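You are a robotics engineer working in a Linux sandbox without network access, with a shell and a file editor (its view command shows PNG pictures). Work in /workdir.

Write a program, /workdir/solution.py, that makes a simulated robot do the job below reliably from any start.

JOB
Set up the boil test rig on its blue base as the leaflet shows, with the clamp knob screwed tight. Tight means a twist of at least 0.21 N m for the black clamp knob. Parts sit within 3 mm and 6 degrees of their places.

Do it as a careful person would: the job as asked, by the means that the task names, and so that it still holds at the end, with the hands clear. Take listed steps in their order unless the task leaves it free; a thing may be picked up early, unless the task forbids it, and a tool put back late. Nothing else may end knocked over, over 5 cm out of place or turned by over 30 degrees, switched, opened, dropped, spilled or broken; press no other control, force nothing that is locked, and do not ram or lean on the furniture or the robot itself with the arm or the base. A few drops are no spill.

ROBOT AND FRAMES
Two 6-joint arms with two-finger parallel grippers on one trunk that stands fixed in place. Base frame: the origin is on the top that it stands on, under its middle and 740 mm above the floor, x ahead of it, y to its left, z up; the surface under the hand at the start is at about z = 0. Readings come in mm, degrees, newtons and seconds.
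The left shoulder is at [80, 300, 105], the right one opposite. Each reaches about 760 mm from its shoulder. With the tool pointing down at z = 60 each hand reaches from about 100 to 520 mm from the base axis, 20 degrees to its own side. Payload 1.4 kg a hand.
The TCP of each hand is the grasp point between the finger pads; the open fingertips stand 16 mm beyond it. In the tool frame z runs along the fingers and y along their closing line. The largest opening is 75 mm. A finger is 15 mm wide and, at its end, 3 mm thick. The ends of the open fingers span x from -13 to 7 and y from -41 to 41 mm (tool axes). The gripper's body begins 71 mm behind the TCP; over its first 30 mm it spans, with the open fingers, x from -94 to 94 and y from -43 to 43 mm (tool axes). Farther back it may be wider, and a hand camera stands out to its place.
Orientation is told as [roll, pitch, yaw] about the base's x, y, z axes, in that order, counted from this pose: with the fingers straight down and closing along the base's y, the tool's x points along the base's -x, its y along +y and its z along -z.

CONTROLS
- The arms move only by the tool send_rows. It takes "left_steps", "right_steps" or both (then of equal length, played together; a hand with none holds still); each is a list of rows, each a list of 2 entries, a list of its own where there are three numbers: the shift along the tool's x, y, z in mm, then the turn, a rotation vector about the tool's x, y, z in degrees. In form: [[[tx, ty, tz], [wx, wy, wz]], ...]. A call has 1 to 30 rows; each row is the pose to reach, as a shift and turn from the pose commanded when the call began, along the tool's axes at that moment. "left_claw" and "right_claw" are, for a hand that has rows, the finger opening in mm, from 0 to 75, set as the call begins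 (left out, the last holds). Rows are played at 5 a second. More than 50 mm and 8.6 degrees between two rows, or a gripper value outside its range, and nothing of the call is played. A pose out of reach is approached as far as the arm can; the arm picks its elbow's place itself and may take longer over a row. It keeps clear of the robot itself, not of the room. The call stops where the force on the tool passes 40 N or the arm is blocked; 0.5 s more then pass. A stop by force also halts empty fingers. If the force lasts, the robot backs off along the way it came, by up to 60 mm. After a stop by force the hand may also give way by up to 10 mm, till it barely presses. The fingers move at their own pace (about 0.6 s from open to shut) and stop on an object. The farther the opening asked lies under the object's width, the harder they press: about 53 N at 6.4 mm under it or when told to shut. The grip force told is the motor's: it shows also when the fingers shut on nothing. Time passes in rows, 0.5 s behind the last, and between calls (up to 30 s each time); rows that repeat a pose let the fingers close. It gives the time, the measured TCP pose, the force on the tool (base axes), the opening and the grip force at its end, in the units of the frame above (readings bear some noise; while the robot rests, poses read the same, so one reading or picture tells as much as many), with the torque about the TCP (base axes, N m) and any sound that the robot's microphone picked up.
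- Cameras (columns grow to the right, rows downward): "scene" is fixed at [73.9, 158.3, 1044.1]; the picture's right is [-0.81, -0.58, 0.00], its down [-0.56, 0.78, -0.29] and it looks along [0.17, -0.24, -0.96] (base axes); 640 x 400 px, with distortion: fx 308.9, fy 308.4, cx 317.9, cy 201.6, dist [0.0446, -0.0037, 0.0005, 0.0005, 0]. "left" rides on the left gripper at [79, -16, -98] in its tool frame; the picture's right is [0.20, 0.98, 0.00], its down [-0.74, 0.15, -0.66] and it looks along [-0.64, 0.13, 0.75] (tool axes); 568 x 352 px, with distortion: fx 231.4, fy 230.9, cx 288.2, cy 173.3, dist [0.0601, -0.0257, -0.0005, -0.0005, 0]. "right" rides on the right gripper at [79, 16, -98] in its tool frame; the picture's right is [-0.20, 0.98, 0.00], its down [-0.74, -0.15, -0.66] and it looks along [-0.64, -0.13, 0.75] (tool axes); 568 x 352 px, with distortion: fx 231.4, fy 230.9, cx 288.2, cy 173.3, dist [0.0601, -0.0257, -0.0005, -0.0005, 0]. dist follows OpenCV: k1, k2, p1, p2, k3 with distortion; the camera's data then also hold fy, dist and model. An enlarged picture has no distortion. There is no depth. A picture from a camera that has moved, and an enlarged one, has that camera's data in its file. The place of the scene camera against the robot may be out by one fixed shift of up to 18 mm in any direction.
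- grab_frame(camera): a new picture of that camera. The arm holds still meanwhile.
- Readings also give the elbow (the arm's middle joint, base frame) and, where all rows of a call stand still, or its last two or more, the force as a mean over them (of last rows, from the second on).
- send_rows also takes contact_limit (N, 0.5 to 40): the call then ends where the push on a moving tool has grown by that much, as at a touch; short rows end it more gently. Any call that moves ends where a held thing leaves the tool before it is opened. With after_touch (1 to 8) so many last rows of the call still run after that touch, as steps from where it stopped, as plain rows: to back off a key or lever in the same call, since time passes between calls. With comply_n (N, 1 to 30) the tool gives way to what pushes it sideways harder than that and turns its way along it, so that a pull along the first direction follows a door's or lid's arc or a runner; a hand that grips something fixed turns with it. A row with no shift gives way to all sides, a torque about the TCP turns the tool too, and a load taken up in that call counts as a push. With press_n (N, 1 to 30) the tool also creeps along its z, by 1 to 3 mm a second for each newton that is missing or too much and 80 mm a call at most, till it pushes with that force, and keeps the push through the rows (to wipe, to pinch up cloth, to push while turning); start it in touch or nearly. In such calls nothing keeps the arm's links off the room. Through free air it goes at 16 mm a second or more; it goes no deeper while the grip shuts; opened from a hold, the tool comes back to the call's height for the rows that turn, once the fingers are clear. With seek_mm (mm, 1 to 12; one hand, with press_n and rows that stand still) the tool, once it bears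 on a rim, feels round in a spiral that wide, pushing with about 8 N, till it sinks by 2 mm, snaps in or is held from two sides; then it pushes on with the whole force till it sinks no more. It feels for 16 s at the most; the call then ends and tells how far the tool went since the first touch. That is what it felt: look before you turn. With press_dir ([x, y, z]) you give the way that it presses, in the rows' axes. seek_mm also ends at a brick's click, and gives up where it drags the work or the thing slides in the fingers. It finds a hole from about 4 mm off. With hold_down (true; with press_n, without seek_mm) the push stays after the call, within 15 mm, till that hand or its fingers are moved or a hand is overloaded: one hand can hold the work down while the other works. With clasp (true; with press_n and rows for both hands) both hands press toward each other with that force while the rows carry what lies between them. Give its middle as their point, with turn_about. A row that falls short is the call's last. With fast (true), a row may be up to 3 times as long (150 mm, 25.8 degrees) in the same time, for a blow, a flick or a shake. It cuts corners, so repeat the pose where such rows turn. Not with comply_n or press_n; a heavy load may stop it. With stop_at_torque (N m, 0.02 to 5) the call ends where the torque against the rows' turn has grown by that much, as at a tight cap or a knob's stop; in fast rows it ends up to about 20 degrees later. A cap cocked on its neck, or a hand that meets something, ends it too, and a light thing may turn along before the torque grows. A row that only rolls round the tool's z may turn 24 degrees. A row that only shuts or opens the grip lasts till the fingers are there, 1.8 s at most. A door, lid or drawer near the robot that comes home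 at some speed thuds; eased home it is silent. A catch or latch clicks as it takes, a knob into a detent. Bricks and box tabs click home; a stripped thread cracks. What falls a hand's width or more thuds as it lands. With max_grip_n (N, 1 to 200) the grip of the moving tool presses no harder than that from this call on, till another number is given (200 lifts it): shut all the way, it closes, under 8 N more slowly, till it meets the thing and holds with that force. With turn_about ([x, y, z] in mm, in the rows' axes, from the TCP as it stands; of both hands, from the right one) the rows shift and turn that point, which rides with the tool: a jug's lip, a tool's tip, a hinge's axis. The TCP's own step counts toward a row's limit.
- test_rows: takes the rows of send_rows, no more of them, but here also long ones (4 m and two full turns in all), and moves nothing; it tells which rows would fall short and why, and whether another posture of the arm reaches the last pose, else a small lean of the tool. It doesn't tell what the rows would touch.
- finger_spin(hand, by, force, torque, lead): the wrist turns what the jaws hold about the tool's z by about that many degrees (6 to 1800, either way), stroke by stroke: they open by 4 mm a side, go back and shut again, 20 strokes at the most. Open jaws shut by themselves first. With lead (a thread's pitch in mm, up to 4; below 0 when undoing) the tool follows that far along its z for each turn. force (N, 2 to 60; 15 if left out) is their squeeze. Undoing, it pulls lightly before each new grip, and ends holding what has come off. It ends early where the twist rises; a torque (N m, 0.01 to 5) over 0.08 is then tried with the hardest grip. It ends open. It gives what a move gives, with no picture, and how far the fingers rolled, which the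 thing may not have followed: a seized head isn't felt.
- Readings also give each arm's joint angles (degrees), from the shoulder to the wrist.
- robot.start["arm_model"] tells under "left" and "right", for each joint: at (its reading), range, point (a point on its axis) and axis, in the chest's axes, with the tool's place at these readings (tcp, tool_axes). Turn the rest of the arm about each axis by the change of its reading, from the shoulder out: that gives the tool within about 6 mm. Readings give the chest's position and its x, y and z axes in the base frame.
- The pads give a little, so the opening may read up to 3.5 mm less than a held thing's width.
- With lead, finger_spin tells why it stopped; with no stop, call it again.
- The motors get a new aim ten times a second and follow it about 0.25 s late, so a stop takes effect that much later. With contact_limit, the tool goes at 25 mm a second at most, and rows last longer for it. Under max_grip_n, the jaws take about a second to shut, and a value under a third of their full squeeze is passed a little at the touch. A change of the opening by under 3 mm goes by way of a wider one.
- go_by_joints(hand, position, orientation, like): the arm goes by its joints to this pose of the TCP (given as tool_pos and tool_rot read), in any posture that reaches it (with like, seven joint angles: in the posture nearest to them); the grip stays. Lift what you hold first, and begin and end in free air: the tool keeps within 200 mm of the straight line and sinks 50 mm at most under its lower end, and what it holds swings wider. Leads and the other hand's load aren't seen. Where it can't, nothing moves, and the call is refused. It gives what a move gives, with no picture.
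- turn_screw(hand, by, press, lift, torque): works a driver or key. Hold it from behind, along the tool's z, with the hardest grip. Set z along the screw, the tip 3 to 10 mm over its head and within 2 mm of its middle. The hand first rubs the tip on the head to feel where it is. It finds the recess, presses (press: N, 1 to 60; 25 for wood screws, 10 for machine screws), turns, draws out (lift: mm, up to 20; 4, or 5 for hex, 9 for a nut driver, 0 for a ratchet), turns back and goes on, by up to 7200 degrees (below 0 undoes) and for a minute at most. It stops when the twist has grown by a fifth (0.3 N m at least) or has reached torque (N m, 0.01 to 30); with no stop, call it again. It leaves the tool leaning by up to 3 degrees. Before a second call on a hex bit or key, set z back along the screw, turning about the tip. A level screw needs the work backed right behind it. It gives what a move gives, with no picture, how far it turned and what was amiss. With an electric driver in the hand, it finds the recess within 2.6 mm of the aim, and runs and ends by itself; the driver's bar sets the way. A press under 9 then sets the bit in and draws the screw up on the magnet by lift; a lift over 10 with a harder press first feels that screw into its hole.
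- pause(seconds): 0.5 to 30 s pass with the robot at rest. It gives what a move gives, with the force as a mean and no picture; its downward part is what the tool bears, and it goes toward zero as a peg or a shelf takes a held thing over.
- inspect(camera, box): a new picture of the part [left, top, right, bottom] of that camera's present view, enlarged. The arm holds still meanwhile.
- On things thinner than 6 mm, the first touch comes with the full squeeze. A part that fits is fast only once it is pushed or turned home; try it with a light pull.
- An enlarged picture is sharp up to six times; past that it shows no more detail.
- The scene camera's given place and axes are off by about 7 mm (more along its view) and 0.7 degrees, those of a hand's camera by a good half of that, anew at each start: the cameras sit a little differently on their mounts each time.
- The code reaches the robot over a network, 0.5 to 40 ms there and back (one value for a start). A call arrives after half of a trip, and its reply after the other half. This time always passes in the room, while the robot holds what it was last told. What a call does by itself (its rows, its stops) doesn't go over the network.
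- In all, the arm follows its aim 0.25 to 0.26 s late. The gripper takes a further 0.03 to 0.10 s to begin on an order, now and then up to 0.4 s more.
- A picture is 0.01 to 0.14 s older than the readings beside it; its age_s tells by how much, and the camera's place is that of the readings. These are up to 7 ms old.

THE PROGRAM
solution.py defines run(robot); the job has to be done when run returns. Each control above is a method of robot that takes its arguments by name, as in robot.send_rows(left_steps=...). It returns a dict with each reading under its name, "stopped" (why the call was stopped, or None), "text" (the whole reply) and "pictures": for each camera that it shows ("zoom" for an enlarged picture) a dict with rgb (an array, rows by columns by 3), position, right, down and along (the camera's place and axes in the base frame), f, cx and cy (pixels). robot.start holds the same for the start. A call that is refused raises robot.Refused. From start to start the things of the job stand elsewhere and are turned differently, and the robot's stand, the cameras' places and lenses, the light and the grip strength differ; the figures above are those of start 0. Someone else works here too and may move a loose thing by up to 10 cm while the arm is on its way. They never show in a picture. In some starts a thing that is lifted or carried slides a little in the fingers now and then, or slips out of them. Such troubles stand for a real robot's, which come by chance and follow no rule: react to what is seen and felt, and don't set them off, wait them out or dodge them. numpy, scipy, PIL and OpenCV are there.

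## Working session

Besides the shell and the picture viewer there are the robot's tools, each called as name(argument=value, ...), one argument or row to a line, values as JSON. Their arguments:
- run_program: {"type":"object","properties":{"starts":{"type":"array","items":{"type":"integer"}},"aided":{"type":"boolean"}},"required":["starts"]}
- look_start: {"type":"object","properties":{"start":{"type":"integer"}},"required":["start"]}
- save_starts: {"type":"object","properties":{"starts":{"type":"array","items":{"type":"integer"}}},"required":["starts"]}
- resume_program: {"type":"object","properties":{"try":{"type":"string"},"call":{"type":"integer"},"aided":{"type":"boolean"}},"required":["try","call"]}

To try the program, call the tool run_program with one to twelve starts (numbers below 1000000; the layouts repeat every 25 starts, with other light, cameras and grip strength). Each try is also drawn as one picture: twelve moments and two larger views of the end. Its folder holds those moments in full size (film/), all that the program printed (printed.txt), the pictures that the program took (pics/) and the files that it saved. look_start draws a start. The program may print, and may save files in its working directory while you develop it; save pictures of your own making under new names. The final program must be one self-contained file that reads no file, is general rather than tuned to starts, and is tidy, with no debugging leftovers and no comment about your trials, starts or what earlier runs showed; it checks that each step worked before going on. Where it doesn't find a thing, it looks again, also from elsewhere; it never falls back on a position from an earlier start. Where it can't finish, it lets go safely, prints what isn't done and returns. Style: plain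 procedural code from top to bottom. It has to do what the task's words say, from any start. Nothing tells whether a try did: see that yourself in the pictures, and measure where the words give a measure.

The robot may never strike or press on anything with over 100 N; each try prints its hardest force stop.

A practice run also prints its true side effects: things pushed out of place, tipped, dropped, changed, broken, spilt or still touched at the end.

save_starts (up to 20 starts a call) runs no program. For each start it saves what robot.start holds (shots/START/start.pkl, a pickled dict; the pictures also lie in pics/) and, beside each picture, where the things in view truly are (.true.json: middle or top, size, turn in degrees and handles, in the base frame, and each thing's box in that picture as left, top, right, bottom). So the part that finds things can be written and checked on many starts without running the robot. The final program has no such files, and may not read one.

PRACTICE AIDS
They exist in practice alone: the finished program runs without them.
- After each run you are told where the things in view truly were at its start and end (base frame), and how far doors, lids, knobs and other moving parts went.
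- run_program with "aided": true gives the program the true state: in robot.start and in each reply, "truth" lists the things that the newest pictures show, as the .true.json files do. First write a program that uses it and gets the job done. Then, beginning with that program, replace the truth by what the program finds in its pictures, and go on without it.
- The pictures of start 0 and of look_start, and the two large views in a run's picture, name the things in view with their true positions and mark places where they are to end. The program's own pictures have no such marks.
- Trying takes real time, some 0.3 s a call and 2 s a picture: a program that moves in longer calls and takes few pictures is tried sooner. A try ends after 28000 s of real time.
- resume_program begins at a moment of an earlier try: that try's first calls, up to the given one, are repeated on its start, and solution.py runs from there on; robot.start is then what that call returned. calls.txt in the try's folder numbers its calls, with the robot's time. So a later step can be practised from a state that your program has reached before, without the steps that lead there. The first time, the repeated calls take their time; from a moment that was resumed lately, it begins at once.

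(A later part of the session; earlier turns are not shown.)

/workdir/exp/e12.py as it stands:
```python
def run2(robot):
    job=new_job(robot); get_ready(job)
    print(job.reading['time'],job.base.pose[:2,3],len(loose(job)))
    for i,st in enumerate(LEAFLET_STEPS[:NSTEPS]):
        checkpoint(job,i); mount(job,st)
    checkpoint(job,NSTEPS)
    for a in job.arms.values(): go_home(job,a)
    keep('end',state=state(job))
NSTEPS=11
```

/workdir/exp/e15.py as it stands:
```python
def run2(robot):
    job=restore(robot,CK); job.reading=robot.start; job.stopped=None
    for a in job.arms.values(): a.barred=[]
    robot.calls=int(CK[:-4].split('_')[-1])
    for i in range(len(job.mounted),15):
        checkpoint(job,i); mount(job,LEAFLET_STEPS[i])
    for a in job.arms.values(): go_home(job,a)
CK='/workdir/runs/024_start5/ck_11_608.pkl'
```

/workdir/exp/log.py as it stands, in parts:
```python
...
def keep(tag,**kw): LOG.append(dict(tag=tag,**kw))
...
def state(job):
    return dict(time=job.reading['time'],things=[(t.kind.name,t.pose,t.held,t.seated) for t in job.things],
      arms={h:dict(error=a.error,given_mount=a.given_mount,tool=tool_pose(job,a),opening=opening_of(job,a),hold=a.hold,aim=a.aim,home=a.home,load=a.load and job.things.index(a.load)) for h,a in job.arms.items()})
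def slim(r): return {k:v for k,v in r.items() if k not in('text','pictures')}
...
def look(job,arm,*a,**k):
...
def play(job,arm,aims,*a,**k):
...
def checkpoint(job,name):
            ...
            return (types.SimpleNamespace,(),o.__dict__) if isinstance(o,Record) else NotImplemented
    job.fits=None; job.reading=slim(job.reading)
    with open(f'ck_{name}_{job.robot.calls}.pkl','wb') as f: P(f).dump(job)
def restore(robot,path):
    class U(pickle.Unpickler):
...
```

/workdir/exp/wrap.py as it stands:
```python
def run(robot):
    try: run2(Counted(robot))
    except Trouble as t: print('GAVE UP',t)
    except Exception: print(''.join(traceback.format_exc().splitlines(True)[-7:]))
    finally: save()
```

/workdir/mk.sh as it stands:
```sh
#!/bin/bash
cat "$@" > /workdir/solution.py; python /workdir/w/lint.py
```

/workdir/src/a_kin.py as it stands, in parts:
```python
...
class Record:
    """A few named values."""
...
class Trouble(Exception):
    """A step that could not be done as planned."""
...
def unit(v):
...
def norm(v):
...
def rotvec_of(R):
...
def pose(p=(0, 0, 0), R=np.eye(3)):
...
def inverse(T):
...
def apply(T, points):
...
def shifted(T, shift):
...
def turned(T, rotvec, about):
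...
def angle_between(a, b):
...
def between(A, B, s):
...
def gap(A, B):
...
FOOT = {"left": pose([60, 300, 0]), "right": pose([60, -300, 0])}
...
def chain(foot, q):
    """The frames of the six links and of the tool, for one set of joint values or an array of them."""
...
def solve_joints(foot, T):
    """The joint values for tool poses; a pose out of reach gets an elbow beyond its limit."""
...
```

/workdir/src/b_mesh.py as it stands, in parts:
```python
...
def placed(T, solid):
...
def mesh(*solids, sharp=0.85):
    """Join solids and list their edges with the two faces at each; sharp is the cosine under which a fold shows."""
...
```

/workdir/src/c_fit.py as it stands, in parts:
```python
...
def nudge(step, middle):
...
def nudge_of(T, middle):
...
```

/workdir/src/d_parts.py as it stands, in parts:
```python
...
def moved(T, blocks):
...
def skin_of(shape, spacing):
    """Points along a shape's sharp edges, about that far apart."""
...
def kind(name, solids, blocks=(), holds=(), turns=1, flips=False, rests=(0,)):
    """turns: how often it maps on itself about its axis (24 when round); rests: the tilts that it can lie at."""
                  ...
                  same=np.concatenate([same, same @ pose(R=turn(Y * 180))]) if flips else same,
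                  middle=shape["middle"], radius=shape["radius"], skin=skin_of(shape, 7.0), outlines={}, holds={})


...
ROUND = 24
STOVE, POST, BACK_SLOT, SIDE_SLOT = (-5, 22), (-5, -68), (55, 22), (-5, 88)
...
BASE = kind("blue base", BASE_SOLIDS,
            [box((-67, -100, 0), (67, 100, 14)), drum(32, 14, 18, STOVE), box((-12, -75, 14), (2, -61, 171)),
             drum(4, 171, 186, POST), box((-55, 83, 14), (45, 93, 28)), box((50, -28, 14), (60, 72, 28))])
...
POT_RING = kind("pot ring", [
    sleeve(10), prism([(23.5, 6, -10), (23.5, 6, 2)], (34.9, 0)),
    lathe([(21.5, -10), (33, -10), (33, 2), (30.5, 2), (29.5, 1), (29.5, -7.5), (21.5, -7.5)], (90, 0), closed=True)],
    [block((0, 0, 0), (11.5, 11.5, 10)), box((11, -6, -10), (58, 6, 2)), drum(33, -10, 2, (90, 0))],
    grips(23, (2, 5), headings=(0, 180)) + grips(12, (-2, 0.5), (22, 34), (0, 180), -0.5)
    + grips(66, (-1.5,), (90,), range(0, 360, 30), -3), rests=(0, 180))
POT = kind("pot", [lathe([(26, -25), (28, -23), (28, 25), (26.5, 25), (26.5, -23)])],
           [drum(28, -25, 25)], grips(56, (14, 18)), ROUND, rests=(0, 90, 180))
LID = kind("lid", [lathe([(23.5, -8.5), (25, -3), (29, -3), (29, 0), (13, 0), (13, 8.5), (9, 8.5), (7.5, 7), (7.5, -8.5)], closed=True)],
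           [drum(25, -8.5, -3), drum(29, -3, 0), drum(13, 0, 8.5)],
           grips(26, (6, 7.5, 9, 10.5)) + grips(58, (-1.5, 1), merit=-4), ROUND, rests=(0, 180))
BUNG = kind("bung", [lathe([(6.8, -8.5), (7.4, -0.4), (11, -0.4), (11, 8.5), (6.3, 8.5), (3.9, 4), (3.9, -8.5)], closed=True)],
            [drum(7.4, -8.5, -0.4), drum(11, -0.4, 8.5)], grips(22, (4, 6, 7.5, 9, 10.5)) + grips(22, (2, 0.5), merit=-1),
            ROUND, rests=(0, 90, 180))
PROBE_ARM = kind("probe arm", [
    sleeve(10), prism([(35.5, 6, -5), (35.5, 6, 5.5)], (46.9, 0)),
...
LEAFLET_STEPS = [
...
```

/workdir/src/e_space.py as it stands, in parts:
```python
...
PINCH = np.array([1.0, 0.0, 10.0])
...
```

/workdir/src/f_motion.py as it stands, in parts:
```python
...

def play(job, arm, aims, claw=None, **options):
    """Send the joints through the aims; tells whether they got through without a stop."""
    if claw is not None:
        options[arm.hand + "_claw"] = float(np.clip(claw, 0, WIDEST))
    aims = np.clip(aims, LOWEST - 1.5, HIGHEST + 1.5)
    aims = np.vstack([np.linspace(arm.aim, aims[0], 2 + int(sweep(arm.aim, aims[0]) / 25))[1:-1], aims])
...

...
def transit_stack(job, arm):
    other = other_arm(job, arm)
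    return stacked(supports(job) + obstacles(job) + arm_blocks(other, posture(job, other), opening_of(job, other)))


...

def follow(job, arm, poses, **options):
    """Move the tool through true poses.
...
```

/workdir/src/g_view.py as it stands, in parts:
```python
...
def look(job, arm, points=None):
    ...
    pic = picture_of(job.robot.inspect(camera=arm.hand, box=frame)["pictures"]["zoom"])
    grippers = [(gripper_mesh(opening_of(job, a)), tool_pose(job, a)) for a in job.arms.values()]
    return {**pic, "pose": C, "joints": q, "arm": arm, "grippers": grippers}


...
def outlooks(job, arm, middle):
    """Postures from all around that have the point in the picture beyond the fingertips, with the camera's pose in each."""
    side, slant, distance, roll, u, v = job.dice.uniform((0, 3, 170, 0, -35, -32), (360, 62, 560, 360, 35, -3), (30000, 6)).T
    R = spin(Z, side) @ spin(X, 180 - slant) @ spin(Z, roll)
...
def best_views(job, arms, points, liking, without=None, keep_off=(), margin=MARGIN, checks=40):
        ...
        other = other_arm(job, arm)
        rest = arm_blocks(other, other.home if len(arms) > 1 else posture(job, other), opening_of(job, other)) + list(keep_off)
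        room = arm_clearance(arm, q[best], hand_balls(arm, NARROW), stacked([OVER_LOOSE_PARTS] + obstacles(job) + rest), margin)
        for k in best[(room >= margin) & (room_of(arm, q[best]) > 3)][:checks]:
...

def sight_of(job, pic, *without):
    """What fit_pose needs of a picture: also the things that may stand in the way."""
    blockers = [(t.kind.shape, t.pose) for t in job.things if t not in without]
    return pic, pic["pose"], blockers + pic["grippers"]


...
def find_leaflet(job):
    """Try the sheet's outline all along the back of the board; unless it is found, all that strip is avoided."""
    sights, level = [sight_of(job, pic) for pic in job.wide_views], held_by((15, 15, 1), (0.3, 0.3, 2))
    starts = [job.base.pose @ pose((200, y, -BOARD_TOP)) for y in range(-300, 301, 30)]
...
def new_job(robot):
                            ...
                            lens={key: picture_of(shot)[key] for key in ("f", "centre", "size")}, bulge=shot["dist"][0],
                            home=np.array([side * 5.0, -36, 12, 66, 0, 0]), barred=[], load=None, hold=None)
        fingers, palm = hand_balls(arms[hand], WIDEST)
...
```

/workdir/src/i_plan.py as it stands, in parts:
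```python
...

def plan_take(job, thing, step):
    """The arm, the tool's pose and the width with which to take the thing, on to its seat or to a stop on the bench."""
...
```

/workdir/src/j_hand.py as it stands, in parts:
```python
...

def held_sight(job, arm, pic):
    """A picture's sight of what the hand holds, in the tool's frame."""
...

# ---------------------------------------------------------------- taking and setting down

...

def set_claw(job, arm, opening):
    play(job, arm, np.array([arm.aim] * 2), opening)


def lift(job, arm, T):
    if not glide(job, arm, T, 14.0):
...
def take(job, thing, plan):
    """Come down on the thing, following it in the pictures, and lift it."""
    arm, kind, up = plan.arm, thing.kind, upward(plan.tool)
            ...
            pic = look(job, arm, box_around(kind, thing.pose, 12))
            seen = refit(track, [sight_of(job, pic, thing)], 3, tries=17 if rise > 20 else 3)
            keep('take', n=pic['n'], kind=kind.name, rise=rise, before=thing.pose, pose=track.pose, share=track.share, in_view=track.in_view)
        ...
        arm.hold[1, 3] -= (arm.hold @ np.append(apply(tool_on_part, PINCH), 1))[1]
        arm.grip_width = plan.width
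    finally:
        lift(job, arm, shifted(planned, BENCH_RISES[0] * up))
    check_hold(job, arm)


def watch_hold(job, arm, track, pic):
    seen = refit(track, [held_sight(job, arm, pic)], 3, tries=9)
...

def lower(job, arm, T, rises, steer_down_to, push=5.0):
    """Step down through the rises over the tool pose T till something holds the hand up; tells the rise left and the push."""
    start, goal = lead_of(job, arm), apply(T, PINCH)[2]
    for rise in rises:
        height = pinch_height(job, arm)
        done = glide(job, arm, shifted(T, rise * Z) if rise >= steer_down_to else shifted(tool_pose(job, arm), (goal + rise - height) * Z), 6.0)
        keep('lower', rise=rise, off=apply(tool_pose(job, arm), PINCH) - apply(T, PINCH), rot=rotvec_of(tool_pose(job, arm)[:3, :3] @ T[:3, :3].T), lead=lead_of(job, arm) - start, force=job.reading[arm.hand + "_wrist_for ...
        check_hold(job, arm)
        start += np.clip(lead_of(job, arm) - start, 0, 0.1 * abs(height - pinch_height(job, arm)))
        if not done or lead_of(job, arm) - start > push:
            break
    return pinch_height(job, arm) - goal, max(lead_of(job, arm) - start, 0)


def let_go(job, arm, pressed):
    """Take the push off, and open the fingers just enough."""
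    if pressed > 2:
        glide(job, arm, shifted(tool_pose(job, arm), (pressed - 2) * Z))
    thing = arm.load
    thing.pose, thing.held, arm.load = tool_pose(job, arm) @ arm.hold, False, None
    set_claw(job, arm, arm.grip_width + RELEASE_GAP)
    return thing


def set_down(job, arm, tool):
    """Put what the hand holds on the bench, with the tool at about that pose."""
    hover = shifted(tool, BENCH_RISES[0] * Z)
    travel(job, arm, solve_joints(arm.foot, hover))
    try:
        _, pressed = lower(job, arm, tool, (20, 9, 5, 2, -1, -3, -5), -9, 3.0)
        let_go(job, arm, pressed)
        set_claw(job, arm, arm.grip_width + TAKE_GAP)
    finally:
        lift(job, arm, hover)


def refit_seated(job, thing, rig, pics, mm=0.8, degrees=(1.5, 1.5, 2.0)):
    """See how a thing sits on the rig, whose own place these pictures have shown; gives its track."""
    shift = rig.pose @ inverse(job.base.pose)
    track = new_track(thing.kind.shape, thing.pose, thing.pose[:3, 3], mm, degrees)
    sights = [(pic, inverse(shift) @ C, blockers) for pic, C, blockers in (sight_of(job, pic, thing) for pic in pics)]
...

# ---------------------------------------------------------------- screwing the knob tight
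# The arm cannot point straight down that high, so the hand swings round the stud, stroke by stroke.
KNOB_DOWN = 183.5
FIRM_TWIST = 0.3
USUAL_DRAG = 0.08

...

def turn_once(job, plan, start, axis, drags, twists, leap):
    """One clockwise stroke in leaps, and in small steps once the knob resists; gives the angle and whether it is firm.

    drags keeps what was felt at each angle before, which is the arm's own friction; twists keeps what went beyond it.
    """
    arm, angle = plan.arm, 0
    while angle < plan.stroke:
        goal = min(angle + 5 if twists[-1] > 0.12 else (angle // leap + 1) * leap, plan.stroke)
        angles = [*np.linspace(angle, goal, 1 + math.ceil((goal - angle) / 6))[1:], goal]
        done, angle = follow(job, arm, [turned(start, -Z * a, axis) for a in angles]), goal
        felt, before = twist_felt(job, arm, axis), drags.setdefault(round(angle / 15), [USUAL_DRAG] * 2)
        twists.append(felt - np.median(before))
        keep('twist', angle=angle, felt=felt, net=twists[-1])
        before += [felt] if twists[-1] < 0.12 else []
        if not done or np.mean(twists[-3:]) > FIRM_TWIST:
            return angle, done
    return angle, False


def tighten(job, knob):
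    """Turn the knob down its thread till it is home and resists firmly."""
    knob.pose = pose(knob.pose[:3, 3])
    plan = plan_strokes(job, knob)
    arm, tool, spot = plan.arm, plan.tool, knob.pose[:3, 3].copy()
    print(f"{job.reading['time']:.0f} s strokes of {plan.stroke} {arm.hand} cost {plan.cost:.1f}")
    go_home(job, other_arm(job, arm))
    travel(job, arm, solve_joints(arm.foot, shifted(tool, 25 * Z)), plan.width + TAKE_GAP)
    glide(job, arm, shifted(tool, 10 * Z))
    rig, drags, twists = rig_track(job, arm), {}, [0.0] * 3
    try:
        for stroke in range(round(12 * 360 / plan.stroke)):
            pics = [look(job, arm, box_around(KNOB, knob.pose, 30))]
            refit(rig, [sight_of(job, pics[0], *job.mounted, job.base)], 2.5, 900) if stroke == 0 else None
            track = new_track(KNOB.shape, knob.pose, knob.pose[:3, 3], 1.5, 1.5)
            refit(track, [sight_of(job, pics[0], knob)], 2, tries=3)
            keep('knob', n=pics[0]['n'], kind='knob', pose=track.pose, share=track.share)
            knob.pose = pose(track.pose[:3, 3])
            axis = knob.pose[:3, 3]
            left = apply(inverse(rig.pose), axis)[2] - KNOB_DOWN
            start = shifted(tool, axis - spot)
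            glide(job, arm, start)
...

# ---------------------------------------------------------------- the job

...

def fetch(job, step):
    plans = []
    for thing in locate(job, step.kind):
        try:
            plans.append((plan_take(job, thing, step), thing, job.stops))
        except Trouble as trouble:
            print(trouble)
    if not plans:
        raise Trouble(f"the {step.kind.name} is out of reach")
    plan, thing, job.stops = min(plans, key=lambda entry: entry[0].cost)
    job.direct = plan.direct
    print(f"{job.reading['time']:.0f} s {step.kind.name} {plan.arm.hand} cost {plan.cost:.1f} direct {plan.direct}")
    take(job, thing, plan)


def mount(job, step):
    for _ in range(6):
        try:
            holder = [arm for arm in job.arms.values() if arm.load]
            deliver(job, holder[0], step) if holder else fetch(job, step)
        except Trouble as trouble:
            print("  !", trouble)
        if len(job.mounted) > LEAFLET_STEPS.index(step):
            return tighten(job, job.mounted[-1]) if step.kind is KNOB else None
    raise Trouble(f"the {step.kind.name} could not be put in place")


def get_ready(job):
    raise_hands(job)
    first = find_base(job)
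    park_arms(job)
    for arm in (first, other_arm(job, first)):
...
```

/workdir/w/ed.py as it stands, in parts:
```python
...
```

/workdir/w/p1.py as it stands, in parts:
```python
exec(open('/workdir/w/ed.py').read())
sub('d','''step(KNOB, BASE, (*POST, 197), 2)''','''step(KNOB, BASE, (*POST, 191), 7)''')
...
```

```bash
cd /workdir && cp -r src w/src_bak1 && python - <<'E'
exec(open('/workdir/w/ed.py').read())
cut('f','def follow(job',None,'''def follow(job, arm, path):
    """Move the aim as the joints change along a run of true postures; it keeps its lead, and leaps the stiction of a joint that turns back."""
    aims, aim = [], arm.aim
    for change in np.diff(as_read(arm, path), axis=0):
        way = np.clip(arm.way + change / (0.5 * STICTION), -1, 1)
        aim, arm.way = aim + change + STICTION * (way - arm.way), way
        aims.append(aim)
    return play(job, arm, np.array(aims))


def trace(job, arm, poses):
    """Move the tool as from the first of these poses through the others, wherever it is held to now."""
    return follow(job, arm, solve_joints(arm.foot, np.array(poses)))


def glide(job, arm, T, step=20.0):
    """Steer the tool straight to a true pose, by at most so many millimetres a row.

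    A wrist joint that would turn back by only a little stays put; the three big joints then bring the pinch,
    or the foot of what is held, to its place.
    """
    now, point = tool_pose(job, arm), apply(arm.hold, arm.load.kind.foot) if arm.load else PINCH
    shares = np.linspace(0, 1, 1 + max(1, math.ceil(max(np.divide(gap(now, T), (step, min(step / 2.5, 5)))))))
    path = solve_joints(arm.foot, np.array([between(now, T, share) for share in shares]))
    move = path[-1] - path[0]
    spared = np.where((move * arm.way <= 0) & (np.abs(move) < 1.1 * STICTION) & (np.arange(6) > 2), -move, 0)
    slopes = (apply(chain(arm.foot, path[-1] + 0.01 * np.eye(6))[-1], point) - apply(T, point)).T / 0.01
    spared[:3] = -np.linalg.solve(slopes[:, :3], slopes @ spared)
    return follow(job, arm, path + shares[:, None] * spared)


def relax(job, arm):
    """Set the aim where the arm is, so that it presses on nothing."""
    arm.way = np.zeros(6)
    play(job, arm, read_joints(job, arm)[None])


def set_claw(job, arm, opening):
    play(job, arm, np.array([arm.aim] * 2), opening)
''')
sub('f','''def play(job, arm, aims, claw=None, **options):
    """Send the joints through the aims; tells whether they got through without a stop."""
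    if claw is not None:
        options[arm.hand + "_claw"] = float(np.clip(claw, 0, WIDEST))
''','''def play(job, arm, aims, claw=None):
    """Send the joints through the aims; tells whether they got through without a stop."""
    options = {} if claw is None else {arm.hand + "_claw": float(np.clip(claw, 0, WIDEST))}
''')
sub('f','''    return stacked(supports(job) + obstacles(job) + arm_blocks(other, posture(job, other), opening_of(job, other)))''',
'''    load = moved(tool_pose(job, other) @ other.hold, other.load.kind.blocks) if other.load else []
    return stacked(supports(job) + obstacles(job) + arm_blocks(other, posture(job, other), opening_of(job, other)) + load)''')
sub('d','''skin=skin_of(shape, 7.0), outlines={}, holds={})''','''foot=Z * shape["V"][:, 2].min(), skin=skin_of(shape, 7.0),
                  outlines={}, holds={})''')
sub('g','''    grippers = [(gripper_mesh(opening_of(job, a)), tool_pose(job, a)) for a in job.arms.values()]
    return {**pic, "pose": C, "joints": q, "arm": arm, "grippers": grippers}
''','''    return {**pic, "pose": C, "joints": q, "arm": arm, "grippers": grippers_of(job)}


def grippers_of(job):
    return [(gripper_mesh(opening_of(job, arm)), tool_pose(job, arm)) for arm in job.arms.values()]
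''')
sub('g','(360, 62, 560, 360, 35, -3)','(360, 70, 560, 360, 35, -3)')
sub('g','''opening_of(job, other)) + list(keep_off)
        room = arm_clearance(arm, q[best], hand_balls(arm, NARROW), stacked([OVER_LOOSE_PARTS] + obstacles(job) + rest), margin)''',
'''opening_of(job, other))
        room = arm_clearance(arm, q[best], hand_balls(arm, NARROW), stacked([OVER_LOOSE_PARTS, *obstacles(job), *rest, *keep_off]), margin)''')
sub('g','barred=[], load=None, hold=None)','barred=[], load=None, hold=None, rig=None)')

cut('j','def held_sight(','# ---------------------------------------------------------------- taking and setting down','''def hold_track(arm, looseness=1.0):
    return new_track(arm.load.kind.shape, arm.hold, PINCH, looseness * np.array([1.5, 0.8, 1.5]), looseness * np.array([1.5, 4, 2]))


def watch_hold(job, arm, track, pics):
    """See how the hand holds its load; if that matches worse than before, it may have slid, and is sought more widely."""
    back = inverse(tool_pose(job, arm))
    sights = [(pic, back @ C, [(shape, back @ T) for shape, T in blockers]) for pic, C, blockers in sights_of(job, pics, arm.load)]
    usual, before = track.share or 0.68, arm.hold
    refit(track, sights, 3, tries=3 if track.share else 9)
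    if track.share < usual - 0.08:
        wide = hold_track(arm, 3.0)
        refit(wide, sights, 4, tries=33)
        if wide.share > max(track.share + 0.06, SEEN):
            track = wide
    keep('hold', n=pics[-1]['n'], ns=[p['n'] for p in pics], kind=arm.load.kind.name, before=before, pose=track.pose, share=track.share, in_view=track.in_view, tool=tool_pose(job, arm))
    arm.hold = track.pose
    return track


# ---------------------------------------------------------------- watching the rig
# A camera tells little along its line of sight, so the free hand watches from the side. While the hands work at the
# rig, each arm's frame is trimmed till the rig lies in its pictures where it is held to be.

SWAYING = (POT_RING, POT, LID, BUNG, PROBE_ARM, KNOB, THERMOMETER)
RIG_CORNERS = corners_around((0, 0, 95), (67, 100, 95))


def trim(job, arm, pics, things):
    """Set the arm's frame, and with it these pictures of its camera, right by the base and the things on it."""
    back = inverse(job.base.pose)
    shape = mesh(*[placed(back @ thing.pose, solid) for thing in (job.base, *things) for solid in thing.kind.solids])
    first = arm.rig is None
    arm.rig = new_track(shape, job.base.pose, tool_pose(job, arm)[:3, 3], 2.0, (0.35, 0.35, 0.6)) if first else arm.rig
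    arm.rig.shape = {**shape, "middle": arm.rig.shape["middle"]}
    refit(arm.rig, sights_of(job, pics, job.base, *things), 5 if first else 2.5, 1200)
    shift, arm.rig.pose = job.base.pose @ inverse(arm.rig.pose), job.base.pose
    arm.foot = shift @ arm.foot
    for pic in pics:
        pic["pose"] = shift @ pic["pose"]
    keep('trim', n=pics[0]['n'], hand=arm.hand, shift=shift, share=arm.rig.share, in_view=arm.rig.in_view, off=nudge_of(FOOT[arm.hand] @ inverse(arm.foot), apply(job.base.pose, (0, 0, 80))))


def end_trims(job):
    """Undo the trims. The base is loose, so half of what they agree on is taken for a move of its own."""
    middle = apply(job.base.pose, BASE.middle)
    seen = np.mean([nudge_of(FOOT[arm.hand] @ inverse(arm.foot), middle) for arm in job.arms.values()], 0)
    for thing in (job.base, *job.mounted):
        thing.pose = nudge(seen * (0.5, 0.5, 0, 0, 0, 0.5), middle) @ thing.pose
    for arm in job.arms.values():
        arm.foot, arm.rig = FOOT[arm.hand], None


def review(job, pics, things):
    """See anew how these mounted things sit, each starting from where the thing that bears it now is."""
    before = {thing: thing.pose for thing in (job.base, *job.mounted)}
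    for thing, step in zip(job.mounted, LEAFLET_STEPS):
        bearer = receiver(job, step)
        if thing in things:
            thing.pose = bearer.pose @ between(step.seat, inverse(before[bearer]) @ thing.pose, 0.7)
            track = new_track(thing.kind.shape, thing.pose, thing.pose[:3, 3], (0.6, 0.6, 1.5 if step.kind is KNOB else 0.5), (1.2, 1.2, 2))
            if refit(track, sights_of(job, pics, thing), 2.5, 300) and track.in_view > 0.15:
                thing.pose = track.pose
            keep('review', n=pics[0]['n'], kind=thing.kind.name, pose=thing.pose, share=track.share, in_view=track.in_view, off=nudge_of(inverse(job.base.pose @ step.place) @ thing.pose, thing.kind.middle))


def watch_rig(job, viewers, points, anew):
    """Close pictures of the points from these hands, in trimmed frames; anew, the things that can sway are reviewed too."""
    close, swaying = [], [thing for thing in job.mounted if thing.kind in SWAYING]
    for arm in viewers:
        for holder in filter(lambda holder: holder.load, job.arms.values()):
            holder.load.pose = tool_pose(job, holder) @ holder.hold
        pics = [look(job, arm, points), look(job, arm, apply(job.base.pose, RIG_CORNERS))]
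        if anew and swaying and arm is not viewers[-1]:
            trim(job, arm, pics, [thing for thing in job.mounted if thing not in swaying])
            review(job, pics, swaying)
        trim(job, arm, pics, job.mounted)
        close.append(pics[0])
    return [{**pic, "grippers": grippers_of(job)} for pic in close]


def post_witness(job, arm, points, tools):
    """Bring the other hand to where it sees the points from the side, clear of this arm at those tool poses.

    Gives the arms to look with, this one last.
    """
    middle = points.mean(0)
    own = unit(apply(tools[0], arm.given_mount[:3, 3]) - middle)

    def liking(_, q, eyes):
        ways = eyes - middle
        across = np.linalg.norm(np.cross(unit(ways), own), axis=1)
        return 5 * np.minimum(across, 0.9) - np.abs(elevation(ways) - 30) / 20 - np.abs(np.linalg.norm(ways, axis=1) - 250) / 100

    keep_off = [b for T in tools for b in arm_blocks(arm, solve_joints(arm.foot, T), opening_of(job, arm) + RELEASE_GAP)]
    try:
        return [take_view(job, best_views(job, [other_arm(job, arm)], points, liking, keep_off=keep_off, margin=28), False), arm]
    except Trouble:
        go_home(job, other_arm(job, arm))
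        return [arm]


''')
sub('g','''def sight_of(job, pic, *without):
    """What fit_pose needs of a picture: also the things that may stand in the way."""
    blockers = [(t.kind.shape, t.pose) for t in job.things if t not in without]
    return pic, pic["pose"], blockers + pic["grippers"]
''','''def sights_of(job, pics, *without):
    """What fit_pose needs of pictures: also the things that may stand in the way."""
    blockers = [(thing.kind.shape, thing.pose) for thing in job.things if thing not in without]
    return [(pic, pic["pose"], blockers + pic["grippers"]) for pic in pics]
''')
sub('g','[sight_of(job, pic) for pic in job.wide_views]','sights_of(job, job.wide_views)')
sub('j','''def set_claw(job, arm, opening):
    play(job, arm, np.array([arm.aim] * 2), opening)


''','')
sub('j','[sight_of(job, pic, thing)], 3, tries=17','sights_of(job, [pic], thing), 3, tries=17')
sub('j','''    """Come down on the thing, following it in the pictures, and lift it."""''','''    """Come down on the thing, following it in the pictures, and lift it as far as planned."""''')
sub('j','''        arm.grip_width = plan.width
    finally:
        lift(job, arm, shifted(planned, BENCH_RISES[0] * up))
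''','''        arm.grip_width = plan.width
    finally:
        if not (arm.load and plan.in_place):
            lift(job, arm, shifted(planned, BENCH_RISES[0] * up))
''')
cut('j','def watch_hold(job, arm, track, pic):','# ---------------------------------------------------------------- screwing','''def lower(job, arm, T, rises, steer_down_to, push=5.0):
    """Step down through the rises over the tool pose T till something holds the hand up; tells the rise left."""
    start, goal = lead_of(job, arm), apply(T, PINCH)[2]
    for before, rise in zip([pinch_height(job, arm) - goal, *rises], rises):
        height = pinch_height(job, arm)
        if rise >= steer_down_to:
            done = glide(job, arm, shifted(T, rise * Z), 6.0)
        else:
            done = trace(job, arm, shifted(T, np.linspace(before * Z, rise * Z, 2 + int(abs(before - rise) / 6))))
        keep('lower', rise=rise, off=apply(tool_pose(job, arm) @ arm.hold, arm.load.kind.foot) - apply(T @ arm.hold, arm.load.kind.foot), rot=rotvec_of(tool_pose(job, arm)[:3, :3] @ T[:3, :3].T), lead=lead_of(job, arm) - start, force=job.reading[arm.hand + "_wrist_force"], stopped=job.reading["stopped"])
        check_hold(job, arm)
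        start += np.clip(lead_of(job, arm) - start, 0, 0.1 * abs(height - pinch_height(job, arm)))
        if not done or lead_of(job, arm) - start > push:
            break
    return pinch_height(job, arm) - goal


def let_go(job, arm):
    """Take the push off, and open the fingers just enough."""
    relax(job, arm)
    thing = arm.load
    thing.pose, thing.held, arm.load = tool_pose(job, arm) @ arm.hold, False, None
    set_claw(job, arm, arm.grip_width + RELEASE_GAP)


def set_down(job, arm, tool):
    """Put what the hand holds on the bench, with the tool at about that pose."""
    hover = shifted(tool, BENCH_RISES[0] * Z)
    travel(job, arm, solve_joints(arm.foot, hover))
    try:
        lower(job, arm, tool, (20, 9, 5, 2, -1, -3, -5), 2, 3.0)
        let_go(job, arm)
        set_claw(job, arm, arm.grip_width + TAKE_GAP)
    finally:
        lift(job, arm, hover)


# ---------------------------------------------------------------- seating a part

def as_seated(job, step, T):
    """Of the poses that are just like T for the step's part, the one that is turned most like its seat."""
    poses = T @ step.kind.same
    return poses[(poses[:, :3, :3] * seat_of(job, step)[:3, :3]).sum((1, 2)).argmax()]


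def at_seat(job, step, T):
    """Is the step's part, at this pose, on its way in?"""
    off = inverse(seat_of(job, step)) @ as_seated(job, step, T)
    return norm(off[:2, 3]) < 7 and -5 < off[2, 3] < step.entry + 6 and angle_between(off[:3, 2], Z) < 12


def misfit(job, step, T):
    """How badly the step's part sits at this pose; up to 1 is good, and 1.8 about the most that will do."""
    seat, place, middle = receiver(job, step).pose @ step.seat, job.base.pose @ step.place, step.kind.middle
    height, tilt = apply(inverse(seat), T[:3, 3])[2], angle_between(T[:3, 2], seat[:3, 2])
    aside = norm((apply(T, middle) - apply(place, middle))[:2])
    if step.kind is KNOB:
        return max(height / 2.5, tilt / 5, aside / 2.2)
    return max(abs(height) / 1.6, tilt / 3.6, aside / (1.0 if step.kind in (POT_RING, PROBE_ARM) else 1.7))


def put_in(job, arm, step, viewers, drop):
    """Line up what the hand holds by the pictures and lower it; where it is held up, look again and try once more."""
    planned, track = seat_of(job, step) @ inverse(arm.hold), hold_track(arm)
    height = pinch_height(job, arm) - apply(planned, PINCH)[2]
    halts = step.entry + np.array([15, 8, 5.5]) if height > step.entry + 10 else [min(height + 3, step.entry + 5.5)] * 2
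    for attempt in range(4):
        for number, rise in enumerate(halts):
            now = tool_pose(job, arm) @ arm.hold
            points = np.vstack([box_around(step.kind, now, 8), box_around(step.kind, shifted(now, -min(rise + 8, 30) * Z), 14)])
            pics = watch_rig(job, viewers, points, number == 0)
            track = watch_hold(job, arm, track, pics)
            review(job, pics, [receiver(job, step)])
            goal = seat_of(job, step) @ inverse(arm.hold)
            if max(np.divide(gap(goal, planned), (12, 8))) > 1:
                raise Trouble(f"the {step.kind.name} has slid in the fingers")
            glide(job, arm, shifted(goal, rise * Z), 6.0)
            check_hold(job, arm)
        rises = [rise for rise in step.entry + np.r_[3, 0.5, -2, -4.5, -8:-200:-9] if drop + 1.5 < rise < halts[-1]]
        left = lower(job, arm, goal, rises + [drop] + [-1.5, -2.5, -3.5] * int(drop == 0), step.entry - 3, 5.0 + attempt)
        if left < drop + 2.5 or (attempt and left < step.entry - 12):
            return left
        print(f"   held up at {left:.1f}/{drop:.0f}")
        relax(job, arm)
        halts = [min(left + 7, step.entry + 5.5)] * 2
        glide(job, arm, shifted(goal, halts[0] * Z), 6.0)
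    raise Trouble(f"the {step.kind.name} stopped {left:.0f} mm short of its seat")


def check_seat(job, step, thing, viewers):
    """Look whether the thing, now free, sits where it should; only then does it count as mounted."""
    guesses, thing.pose = (seat_of(job, step), thing.pose), seat_of(job, step)
    pics = watch_rig(job, viewers, box_around(step.kind, thing.pose, 22), True)
    tracks = [new_track(step.kind.shape, T, T[:3, 3], mm, 2.5) for T, mm in zip(guesses, (1.2, (2.5, 2.5, 4)))]
    for track, tries in zip(tracks, (5, 13)):
        refit(track, sights_of(job, pics, thing), 2.5, tries=tries)
    track = tracks[int(tracks[1].share > tracks[0].share + 0.05)]
    keep('seated', n=pics[0]['n'], ns=[p['n'] for p in pics], kind=thing.kind.name, pose=track.pose, share=track.share, shares=[t.share for t in tracks], in_view=track.in_view, off=nudge_of(inverse(job.base.pose @ step.place) @ track.pose, step.kind.middle))
    print(f"   seen {track.share:.2f} {track.in_view:.2f} misfit {misfit(job, step, track.pose):.1f}", np.round(nudge_of(inverse(job.base.pose @ step.place) @ track.pose, step.kind.middle), 1)[:5 if len(step.kind.same) >= ROUND else 6])
    if track.in_view > 0.15:
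        if track.share < SEEN:
            job.things.remove(thing)
            job.last_place = thing.pose[:3, 3]
            raise Trouble(f"the {step.kind.name} is not in its seat")
        thing.pose = track.pose
        if misfit(job, step, thing.pose) > job.leeway:
            job.leeway = min(job.leeway + 0.3, 1.8)
            raise Trouble(f"the {step.kind.name} sits askew")
    thing.seated = True
    job.mounted.append(thing)


def seat(job, arm, step, tool, drop):
    """Put what the hand holds into its seat, with the tool ending at about that pose, and see that it sits."""
    thing, place = arm.load, seat_of(job, step)
    arm.hold = inverse(tool) @ as_seated(job, step, tool @ arm.hold)
    top = step.entry + 26
    if at_seat(job, step, tool_pose(job, arm) @ arm.hold):
        top = min(top, pinch_height(job, arm) - apply(tool, PINCH)[2] + BENCH_RISES[0])
    else:
        go_home(job, other_arm(job, arm))
        travel(job, arm, solve_joints(arm.foot, shifted(tool, top * Z)))
    skin = job.dice.permutation(step.kind.skin)[:12]
    points = np.vstack([apply(shifted(place, (min(top, step.entry) + 8) * Z), skin * (1, 1, 0.3) + 0.7 * step.kind.foot),
                        apply(place, skin[:6] * (1, 1, 0) + (2 * step.kind.middle[2] - step.kind.foot[2] + 4) * Z)])
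    viewers = post_witness(job, arm, points, shifted(tool, np.linspace(top * Z, drop * Z, 4)))
    try:
        try:
            check_hold(job, arm)
            left = put_in(job, arm, step, viewers, drop)
            print(f"   left {left:.1f}/{drop:.0f} {len(viewers)}", end="")
            let_go(job, arm)
        except Trouble as trouble:
            if arm.load:
                raise
            print(trouble)
            thing.pose, thing.held = tool_pose(job, arm) @ arm.hold, False
            job.things.append(thing)
            set_claw(job, arm, arm.grip_width + RELEASE_GAP)
        lift(job, arm, shifted(tool_pose(job, arm), min(22, apply(tool, PINCH)[2] + top - pinch_height(job, arm)) * Z))
        check_seat(job, step, thing, viewers)
    finally:
        if not arm.load or top > step.entry + 10:
            lift(job, arm, shifted(tool, top * Z))
        end_trims(job)


def deliver(job, arm, step):
    """Take what the hand holds to its seat or, if this hold won't do for that, to a stop on the bench."""
    thing = arm.load
    check_hold(job, arm)
    watch_hold(job, arm, hold_track(arm), [look(job, arm, box_around(thing.kind, tool_pose(job, arm) @ arm.hold, 14))])
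    now = tool_pose(job, arm) @ arm.hold
    if at_seat(job, step, now):
        return seat(job, arm, step, seat_of(job, step) @ inverse(as_seated(job, step, now)) @ tool_pose(job, arm), 0)
    holds = Record(tools=inverse(arm.hold)[None], widths=np.array([arm.grip_width]), costs=np.zeros(1))
    ways = ways_to_seat(job, arm, thing, holds, step)
    if ways.costs[0] < np.inf and (job.direct or ways.costs[0] < REGRIP_COST):
        return seat(job, arm, step, ways.tools[0], ways.left[0])
    job.stops = job.stops or rate_stops(job, thing, {a: ways_to_seat(job, a, thing, holds_of(a, thing.kind), step).costs for a in job.arms.values()})
    tool = best_stop(job, arm, thing, holds)[2]
    if tool is None:
        raise Trouble(f"there is no place to set the {thing.kind.name} down")
    set_down(job, arm, tool)


''')
sub('j','FIRM_TWIST = 0.3\n','FIRM_TWIST = 0.36\n')
cut('j','def turn_once(','# ---------------------------------------------------------------- the job','''def turn_once(job, plan, start, axis, drags, twists, leap):
    """One clockwise stroke in leaps, and in small steps once the knob resists; gives the angle and whether it is firm.

    drags keeps what was felt at each angle before, which is the arm's own friction; twists keeps what went beyond it.
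    """
    arm, angle = plan.arm, 0
    while angle < plan.stroke:
        goal = min(angle + 4 if twists[-1] > 0.15 else (angle // leap + 1) * leap, plan.stroke)
        angles = [*np.linspace(angle, goal, 1 + math.ceil((goal - angle) / 6)), goal]
        done, angle = trace(job, arm, [turned(start, -Z * a, axis) for a in angles]), goal
        felt, before = twist_felt(job, arm, axis), drags.setdefault(round(angle / 15), [USUAL_DRAG] * 2)
        twists.append(felt - np.median(before))
        keep('twist', angle=angle, felt=felt, net=twists[-1], force=job.reading[arm.hand + "_wrist_force"], off=apply(tool_pose(job, arm), PINCH) - axis)
        before += [felt] if twists[-1] < 0.1 else []
        if not done or np.mean(twists[-3:]) > FIRM_TWIST:
            return angle, done
    return angle, False


def tighten(job, knob):
    """Turn the knob down its thread till it is home and resists firmly."""
    height = apply(inverse(job.base.pose), knob.pose[:3, 3])[2]
    knob.pose = job.base.pose @ pose((*POST, height))
    plan = plan_strokes(job, knob)
    arm, tool_on_knob, drags, twists = plan.arm, inverse(knob.pose) @ plan.tool, {}, [0.0] * 3
    print(f"{job.reading['time']:.0f} s strokes of {plan.stroke} {arm.hand} cost {plan.cost:.1f}")
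    go_home(job, other_arm(job, arm))
    travel(job, arm, solve_joints(arm.foot, shifted(plan.tool, 25 * Z)), plan.width + TAKE_GAP)
    swept = [turned(shifted(plan.tool, rise * Z), -Z * a, knob.pose[:3, 3]) for rise in (-8, 20) for a in np.linspace(0, plan.stroke, 5)]
    viewers = post_witness(job, arm, apply(knob.pose, corners_around((0, 0, 0), (20, 20, 10))), swept)
    try:
        glide(job, arm, shifted(plan.tool, 10 * Z))
        for stroke in range(round(12 * 360 / plan.stroke)):
            if stroke % 3 == 0 or height < KNOB_DOWN + 2.5:
                end_trims(job)
                pics = watch_rig(job, viewers, box_around(KNOB, knob.pose, 30), False)
                track = new_track(KNOB.shape, knob.pose, knob.pose[:3, 3], (0.4, 0.4, 1.5), 1.0)
                refit(track, sights_of(job, pics, knob), 2, tries=3)
                height = apply(inverse(job.base.pose), track.pose[:3, 3])[2]
                knob.pose = job.base.pose @ pose((*POST, height))
                keep('knob', n=pics[0]['n'], kind='knob', pose=track.pose, share=track.share, height=height)
            start, axis = knob.pose @ tool_on_knob, knob.pose[:3, 3]
            glide(job, arm, start)
            glide(job, arm, start)
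            set_claw(job, arm, 0)
            if abs(opening_of(job, arm) - plan.width) > 4:
                raise Trouble("the fingers missed the knob")
            relax(job, arm)
            start = tool_pose(job, arm)
            axis = axis + start[:3, 1] * (start[:3, 1] @ (apply(start, PINCH) - axis))
            angle, firm = turn_once(job, plan, start, axis, drags, twists, 45 if height > KNOB_DOWN + 2.5 else 15)
            relax(job, arm)
            set_claw(job, arm, plan.width + TAKE_GAP)
            if firm and height < KNOB_DOWN + 1.8:
                print(f"   tight after {stroke} strokes, height {height:.1f}", np.round(twists[-7:], 2))
                return
            trace(job, arm, [turned(start, -Z * a, axis) for a in np.linspace(angle, 0, 1 + math.ceil(angle / 7.5))])
    finally:
        set_claw(job, arm, plan.width + TAKE_GAP)
        lift(job, arm, shifted(tool_pose(job, arm), 25 * Z))
        end_trims(job)
    raise Trouble("the knob did not come tight")


''')
cut('j','def fetch(','def get_ready','''def fetch(job, step):
    """Take the step's part: where it sits askew in its seat, or else from the bench."""
    plans = []
    askew = [thing for thing in loose(job, step.kind) if at_seat(job, step, thing.pose)]
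    for thing in askew or locate(job, step.kind):
        try:
            plans.append((plan_take(job, thing, step, bool(askew)), thing, job.stops))
        except Trouble as trouble:
            print(trouble)
    if not plans:
        raise Trouble(f"the {step.kind.name} is out of reach")
    plan, thing, job.stops = min(plans, key=lambda entry: entry[0].cost)
    job.direct = plan.direct
    print(f"{job.reading['time']:.0f} s {step.kind.name} {plan.arm.hand[0]} {plan.cost:.1f} {'' if plan.direct else 'regrip'}", end="")
    take(job, thing, plan)


def mount(job, step):
    job.leeway = 1.0
    for _ in range(12):
        try:
            holder = [arm for arm in job.arms.values() if arm.load]
            deliver(job, holder[0], step) if holder else fetch(job, step)
        except Trouble as trouble:
            print("  !", trouble)
        if len(job.mounted) > LEAFLET_STEPS.index(step):
            return tighten(job, job.mounted[-1]) if step.kind is KNOB else None
    raise Trouble(f"the {step.kind.name} could not be put in place")


''')
cut('i','def plan_take(',None,'''def plan_take(job, thing, step, in_place):
    """The arm, the tool's pose and the width with which to take the thing, on to its seat or to a stop on the bench.

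    In place, it is at its seat already and only has to be set right.
    """
    options, onward, best = [], {}, Record(cost=np.inf)
    for arm in job.arms.values():
        holds = holds_of(arm, thing.kind)
        taking = ways_at(job, arm, thing, holds, thing.pose)
        onward[arm] = np.zeros(len(holds.costs)) if in_place else ways_to_seat(job, arm, thing, holds, step).costs
        able = np.isfinite(taking.costs)
        options.append((arm, taking.tools[able], onward[arm][able],
                        Record(tools=holds.tools[able], widths=holds.widths[able], costs=(holds.costs + taking.costs)[able])))
    for arm, tools, seating, holds in options:
        for tool, width, cost in zip(tools, holds.widths, holds.costs + seating):
            if cost < best.cost:
                best = Record(arm=arm, tool=tool, width=width, cost=cost, direct=True, in_place=in_place)
    job.stops = rate_stops(job, thing, onward) if best.cost > 2.5 * REGRIP_COST and not in_place else []
    for arm, tools, _, holds in options:
        cost, k, _ = best_stop(job, arm, thing, holds, best.cost)
        if k is not None:
            best = Record(arm=arm, tool=tools[k], width=holds.widths[k], cost=cost, direct=False, in_place=False)
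    if best.cost == np.inf:
        raise Trouble(f"there is no way to take the {thing.kind.name}")
    return best
''')
E
sed -i 's/^NSTEPS=11/NSTEPS=15/' exp/e12.py
python - <<'E'
exec(open('/workdir/w/ed.py').read())
sub('/workdir/exp/log.py',"home=a.home,","home=a.home,foot=a.foot,")
sub('/workdir/exp/log.py',"    job.fits=None;","    job.fits=None\n    for t in job.things: t.fit=None\n    job.stops=[];")
E
./mk.sh src/[a-j]_*.py exp/log.py exp/wrap.py exp/e12.py; cat w/lint.py | head -30
```

```text
import sys,ast,builtins,symtable
src=open('/workdir/solution.py').read(); top=symtable.symtable(src,'s','exec')
defined={s.get_name() for s in top.get_symbols() if s.is_assigned() or s.is_imported() or s.is_namespace()}|set(dir(builtins)); used=set()
def walk(t):
    for s in t.get_symbols():
        if s.is_referenced() and (s.is_global() or t is top):
            used.add(s.get_name())
            if s.get_name() not in defined: print('UNDEFINED',s.get_name(),'in',t.get_name())
    for c in t.get_children(): walk(c)
walk(top)
if 'run' not in defined: print('NO run()')
if len(sys.argv)>1: print('unused:',sorted(defined-used-set(dir(builtins))))
```

```bash
cd /workdir && python - <<'E'
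exec(open('/workdir/w/ed.py').read())
sub('j','''    arm.rig.shape = {**shape, "middle": arm.rig.shape["middle"]}
''','''    arm.rig.shape = shape
''')
sub('/workdir/exp/e15.py',"a.barred=[]","a.barred=[]; a.rig=None")
E
./mk.sh src/[a-j]_*.py exp/log.py exp/wrap.py exp/e12.py; tail -12 solution.py; grep -n "def post_witness\|def check_seat\|def trace" solution.py
```

```text
    except Trouble as t: print('GAVE UP',t)
    except Exception: print(''.join(traceback.format_exc().splitlines(True)[-7:]))
    finally: save()
def run2(robot):
    job=new_job(robot); get_ready(job)
    print(job.reading['time'],job.base.pose[:2,3],len(loose(job)))
    for i,st in enumerate(LEAFLET_STEPS[:NSTEPS]):
        checkpoint(job,i); mount(job,st)
    checkpoint(job,NSTEPS)
    for a in job.arms.values(): go_home(job,a)
    keep('end',state=state(job))
NSTEPS=15
896:def trace(job, arm, poses):
1668:def post_witness(job, arm, points, tools):
1841:def check_seat(job, step, thing, viewers):
```

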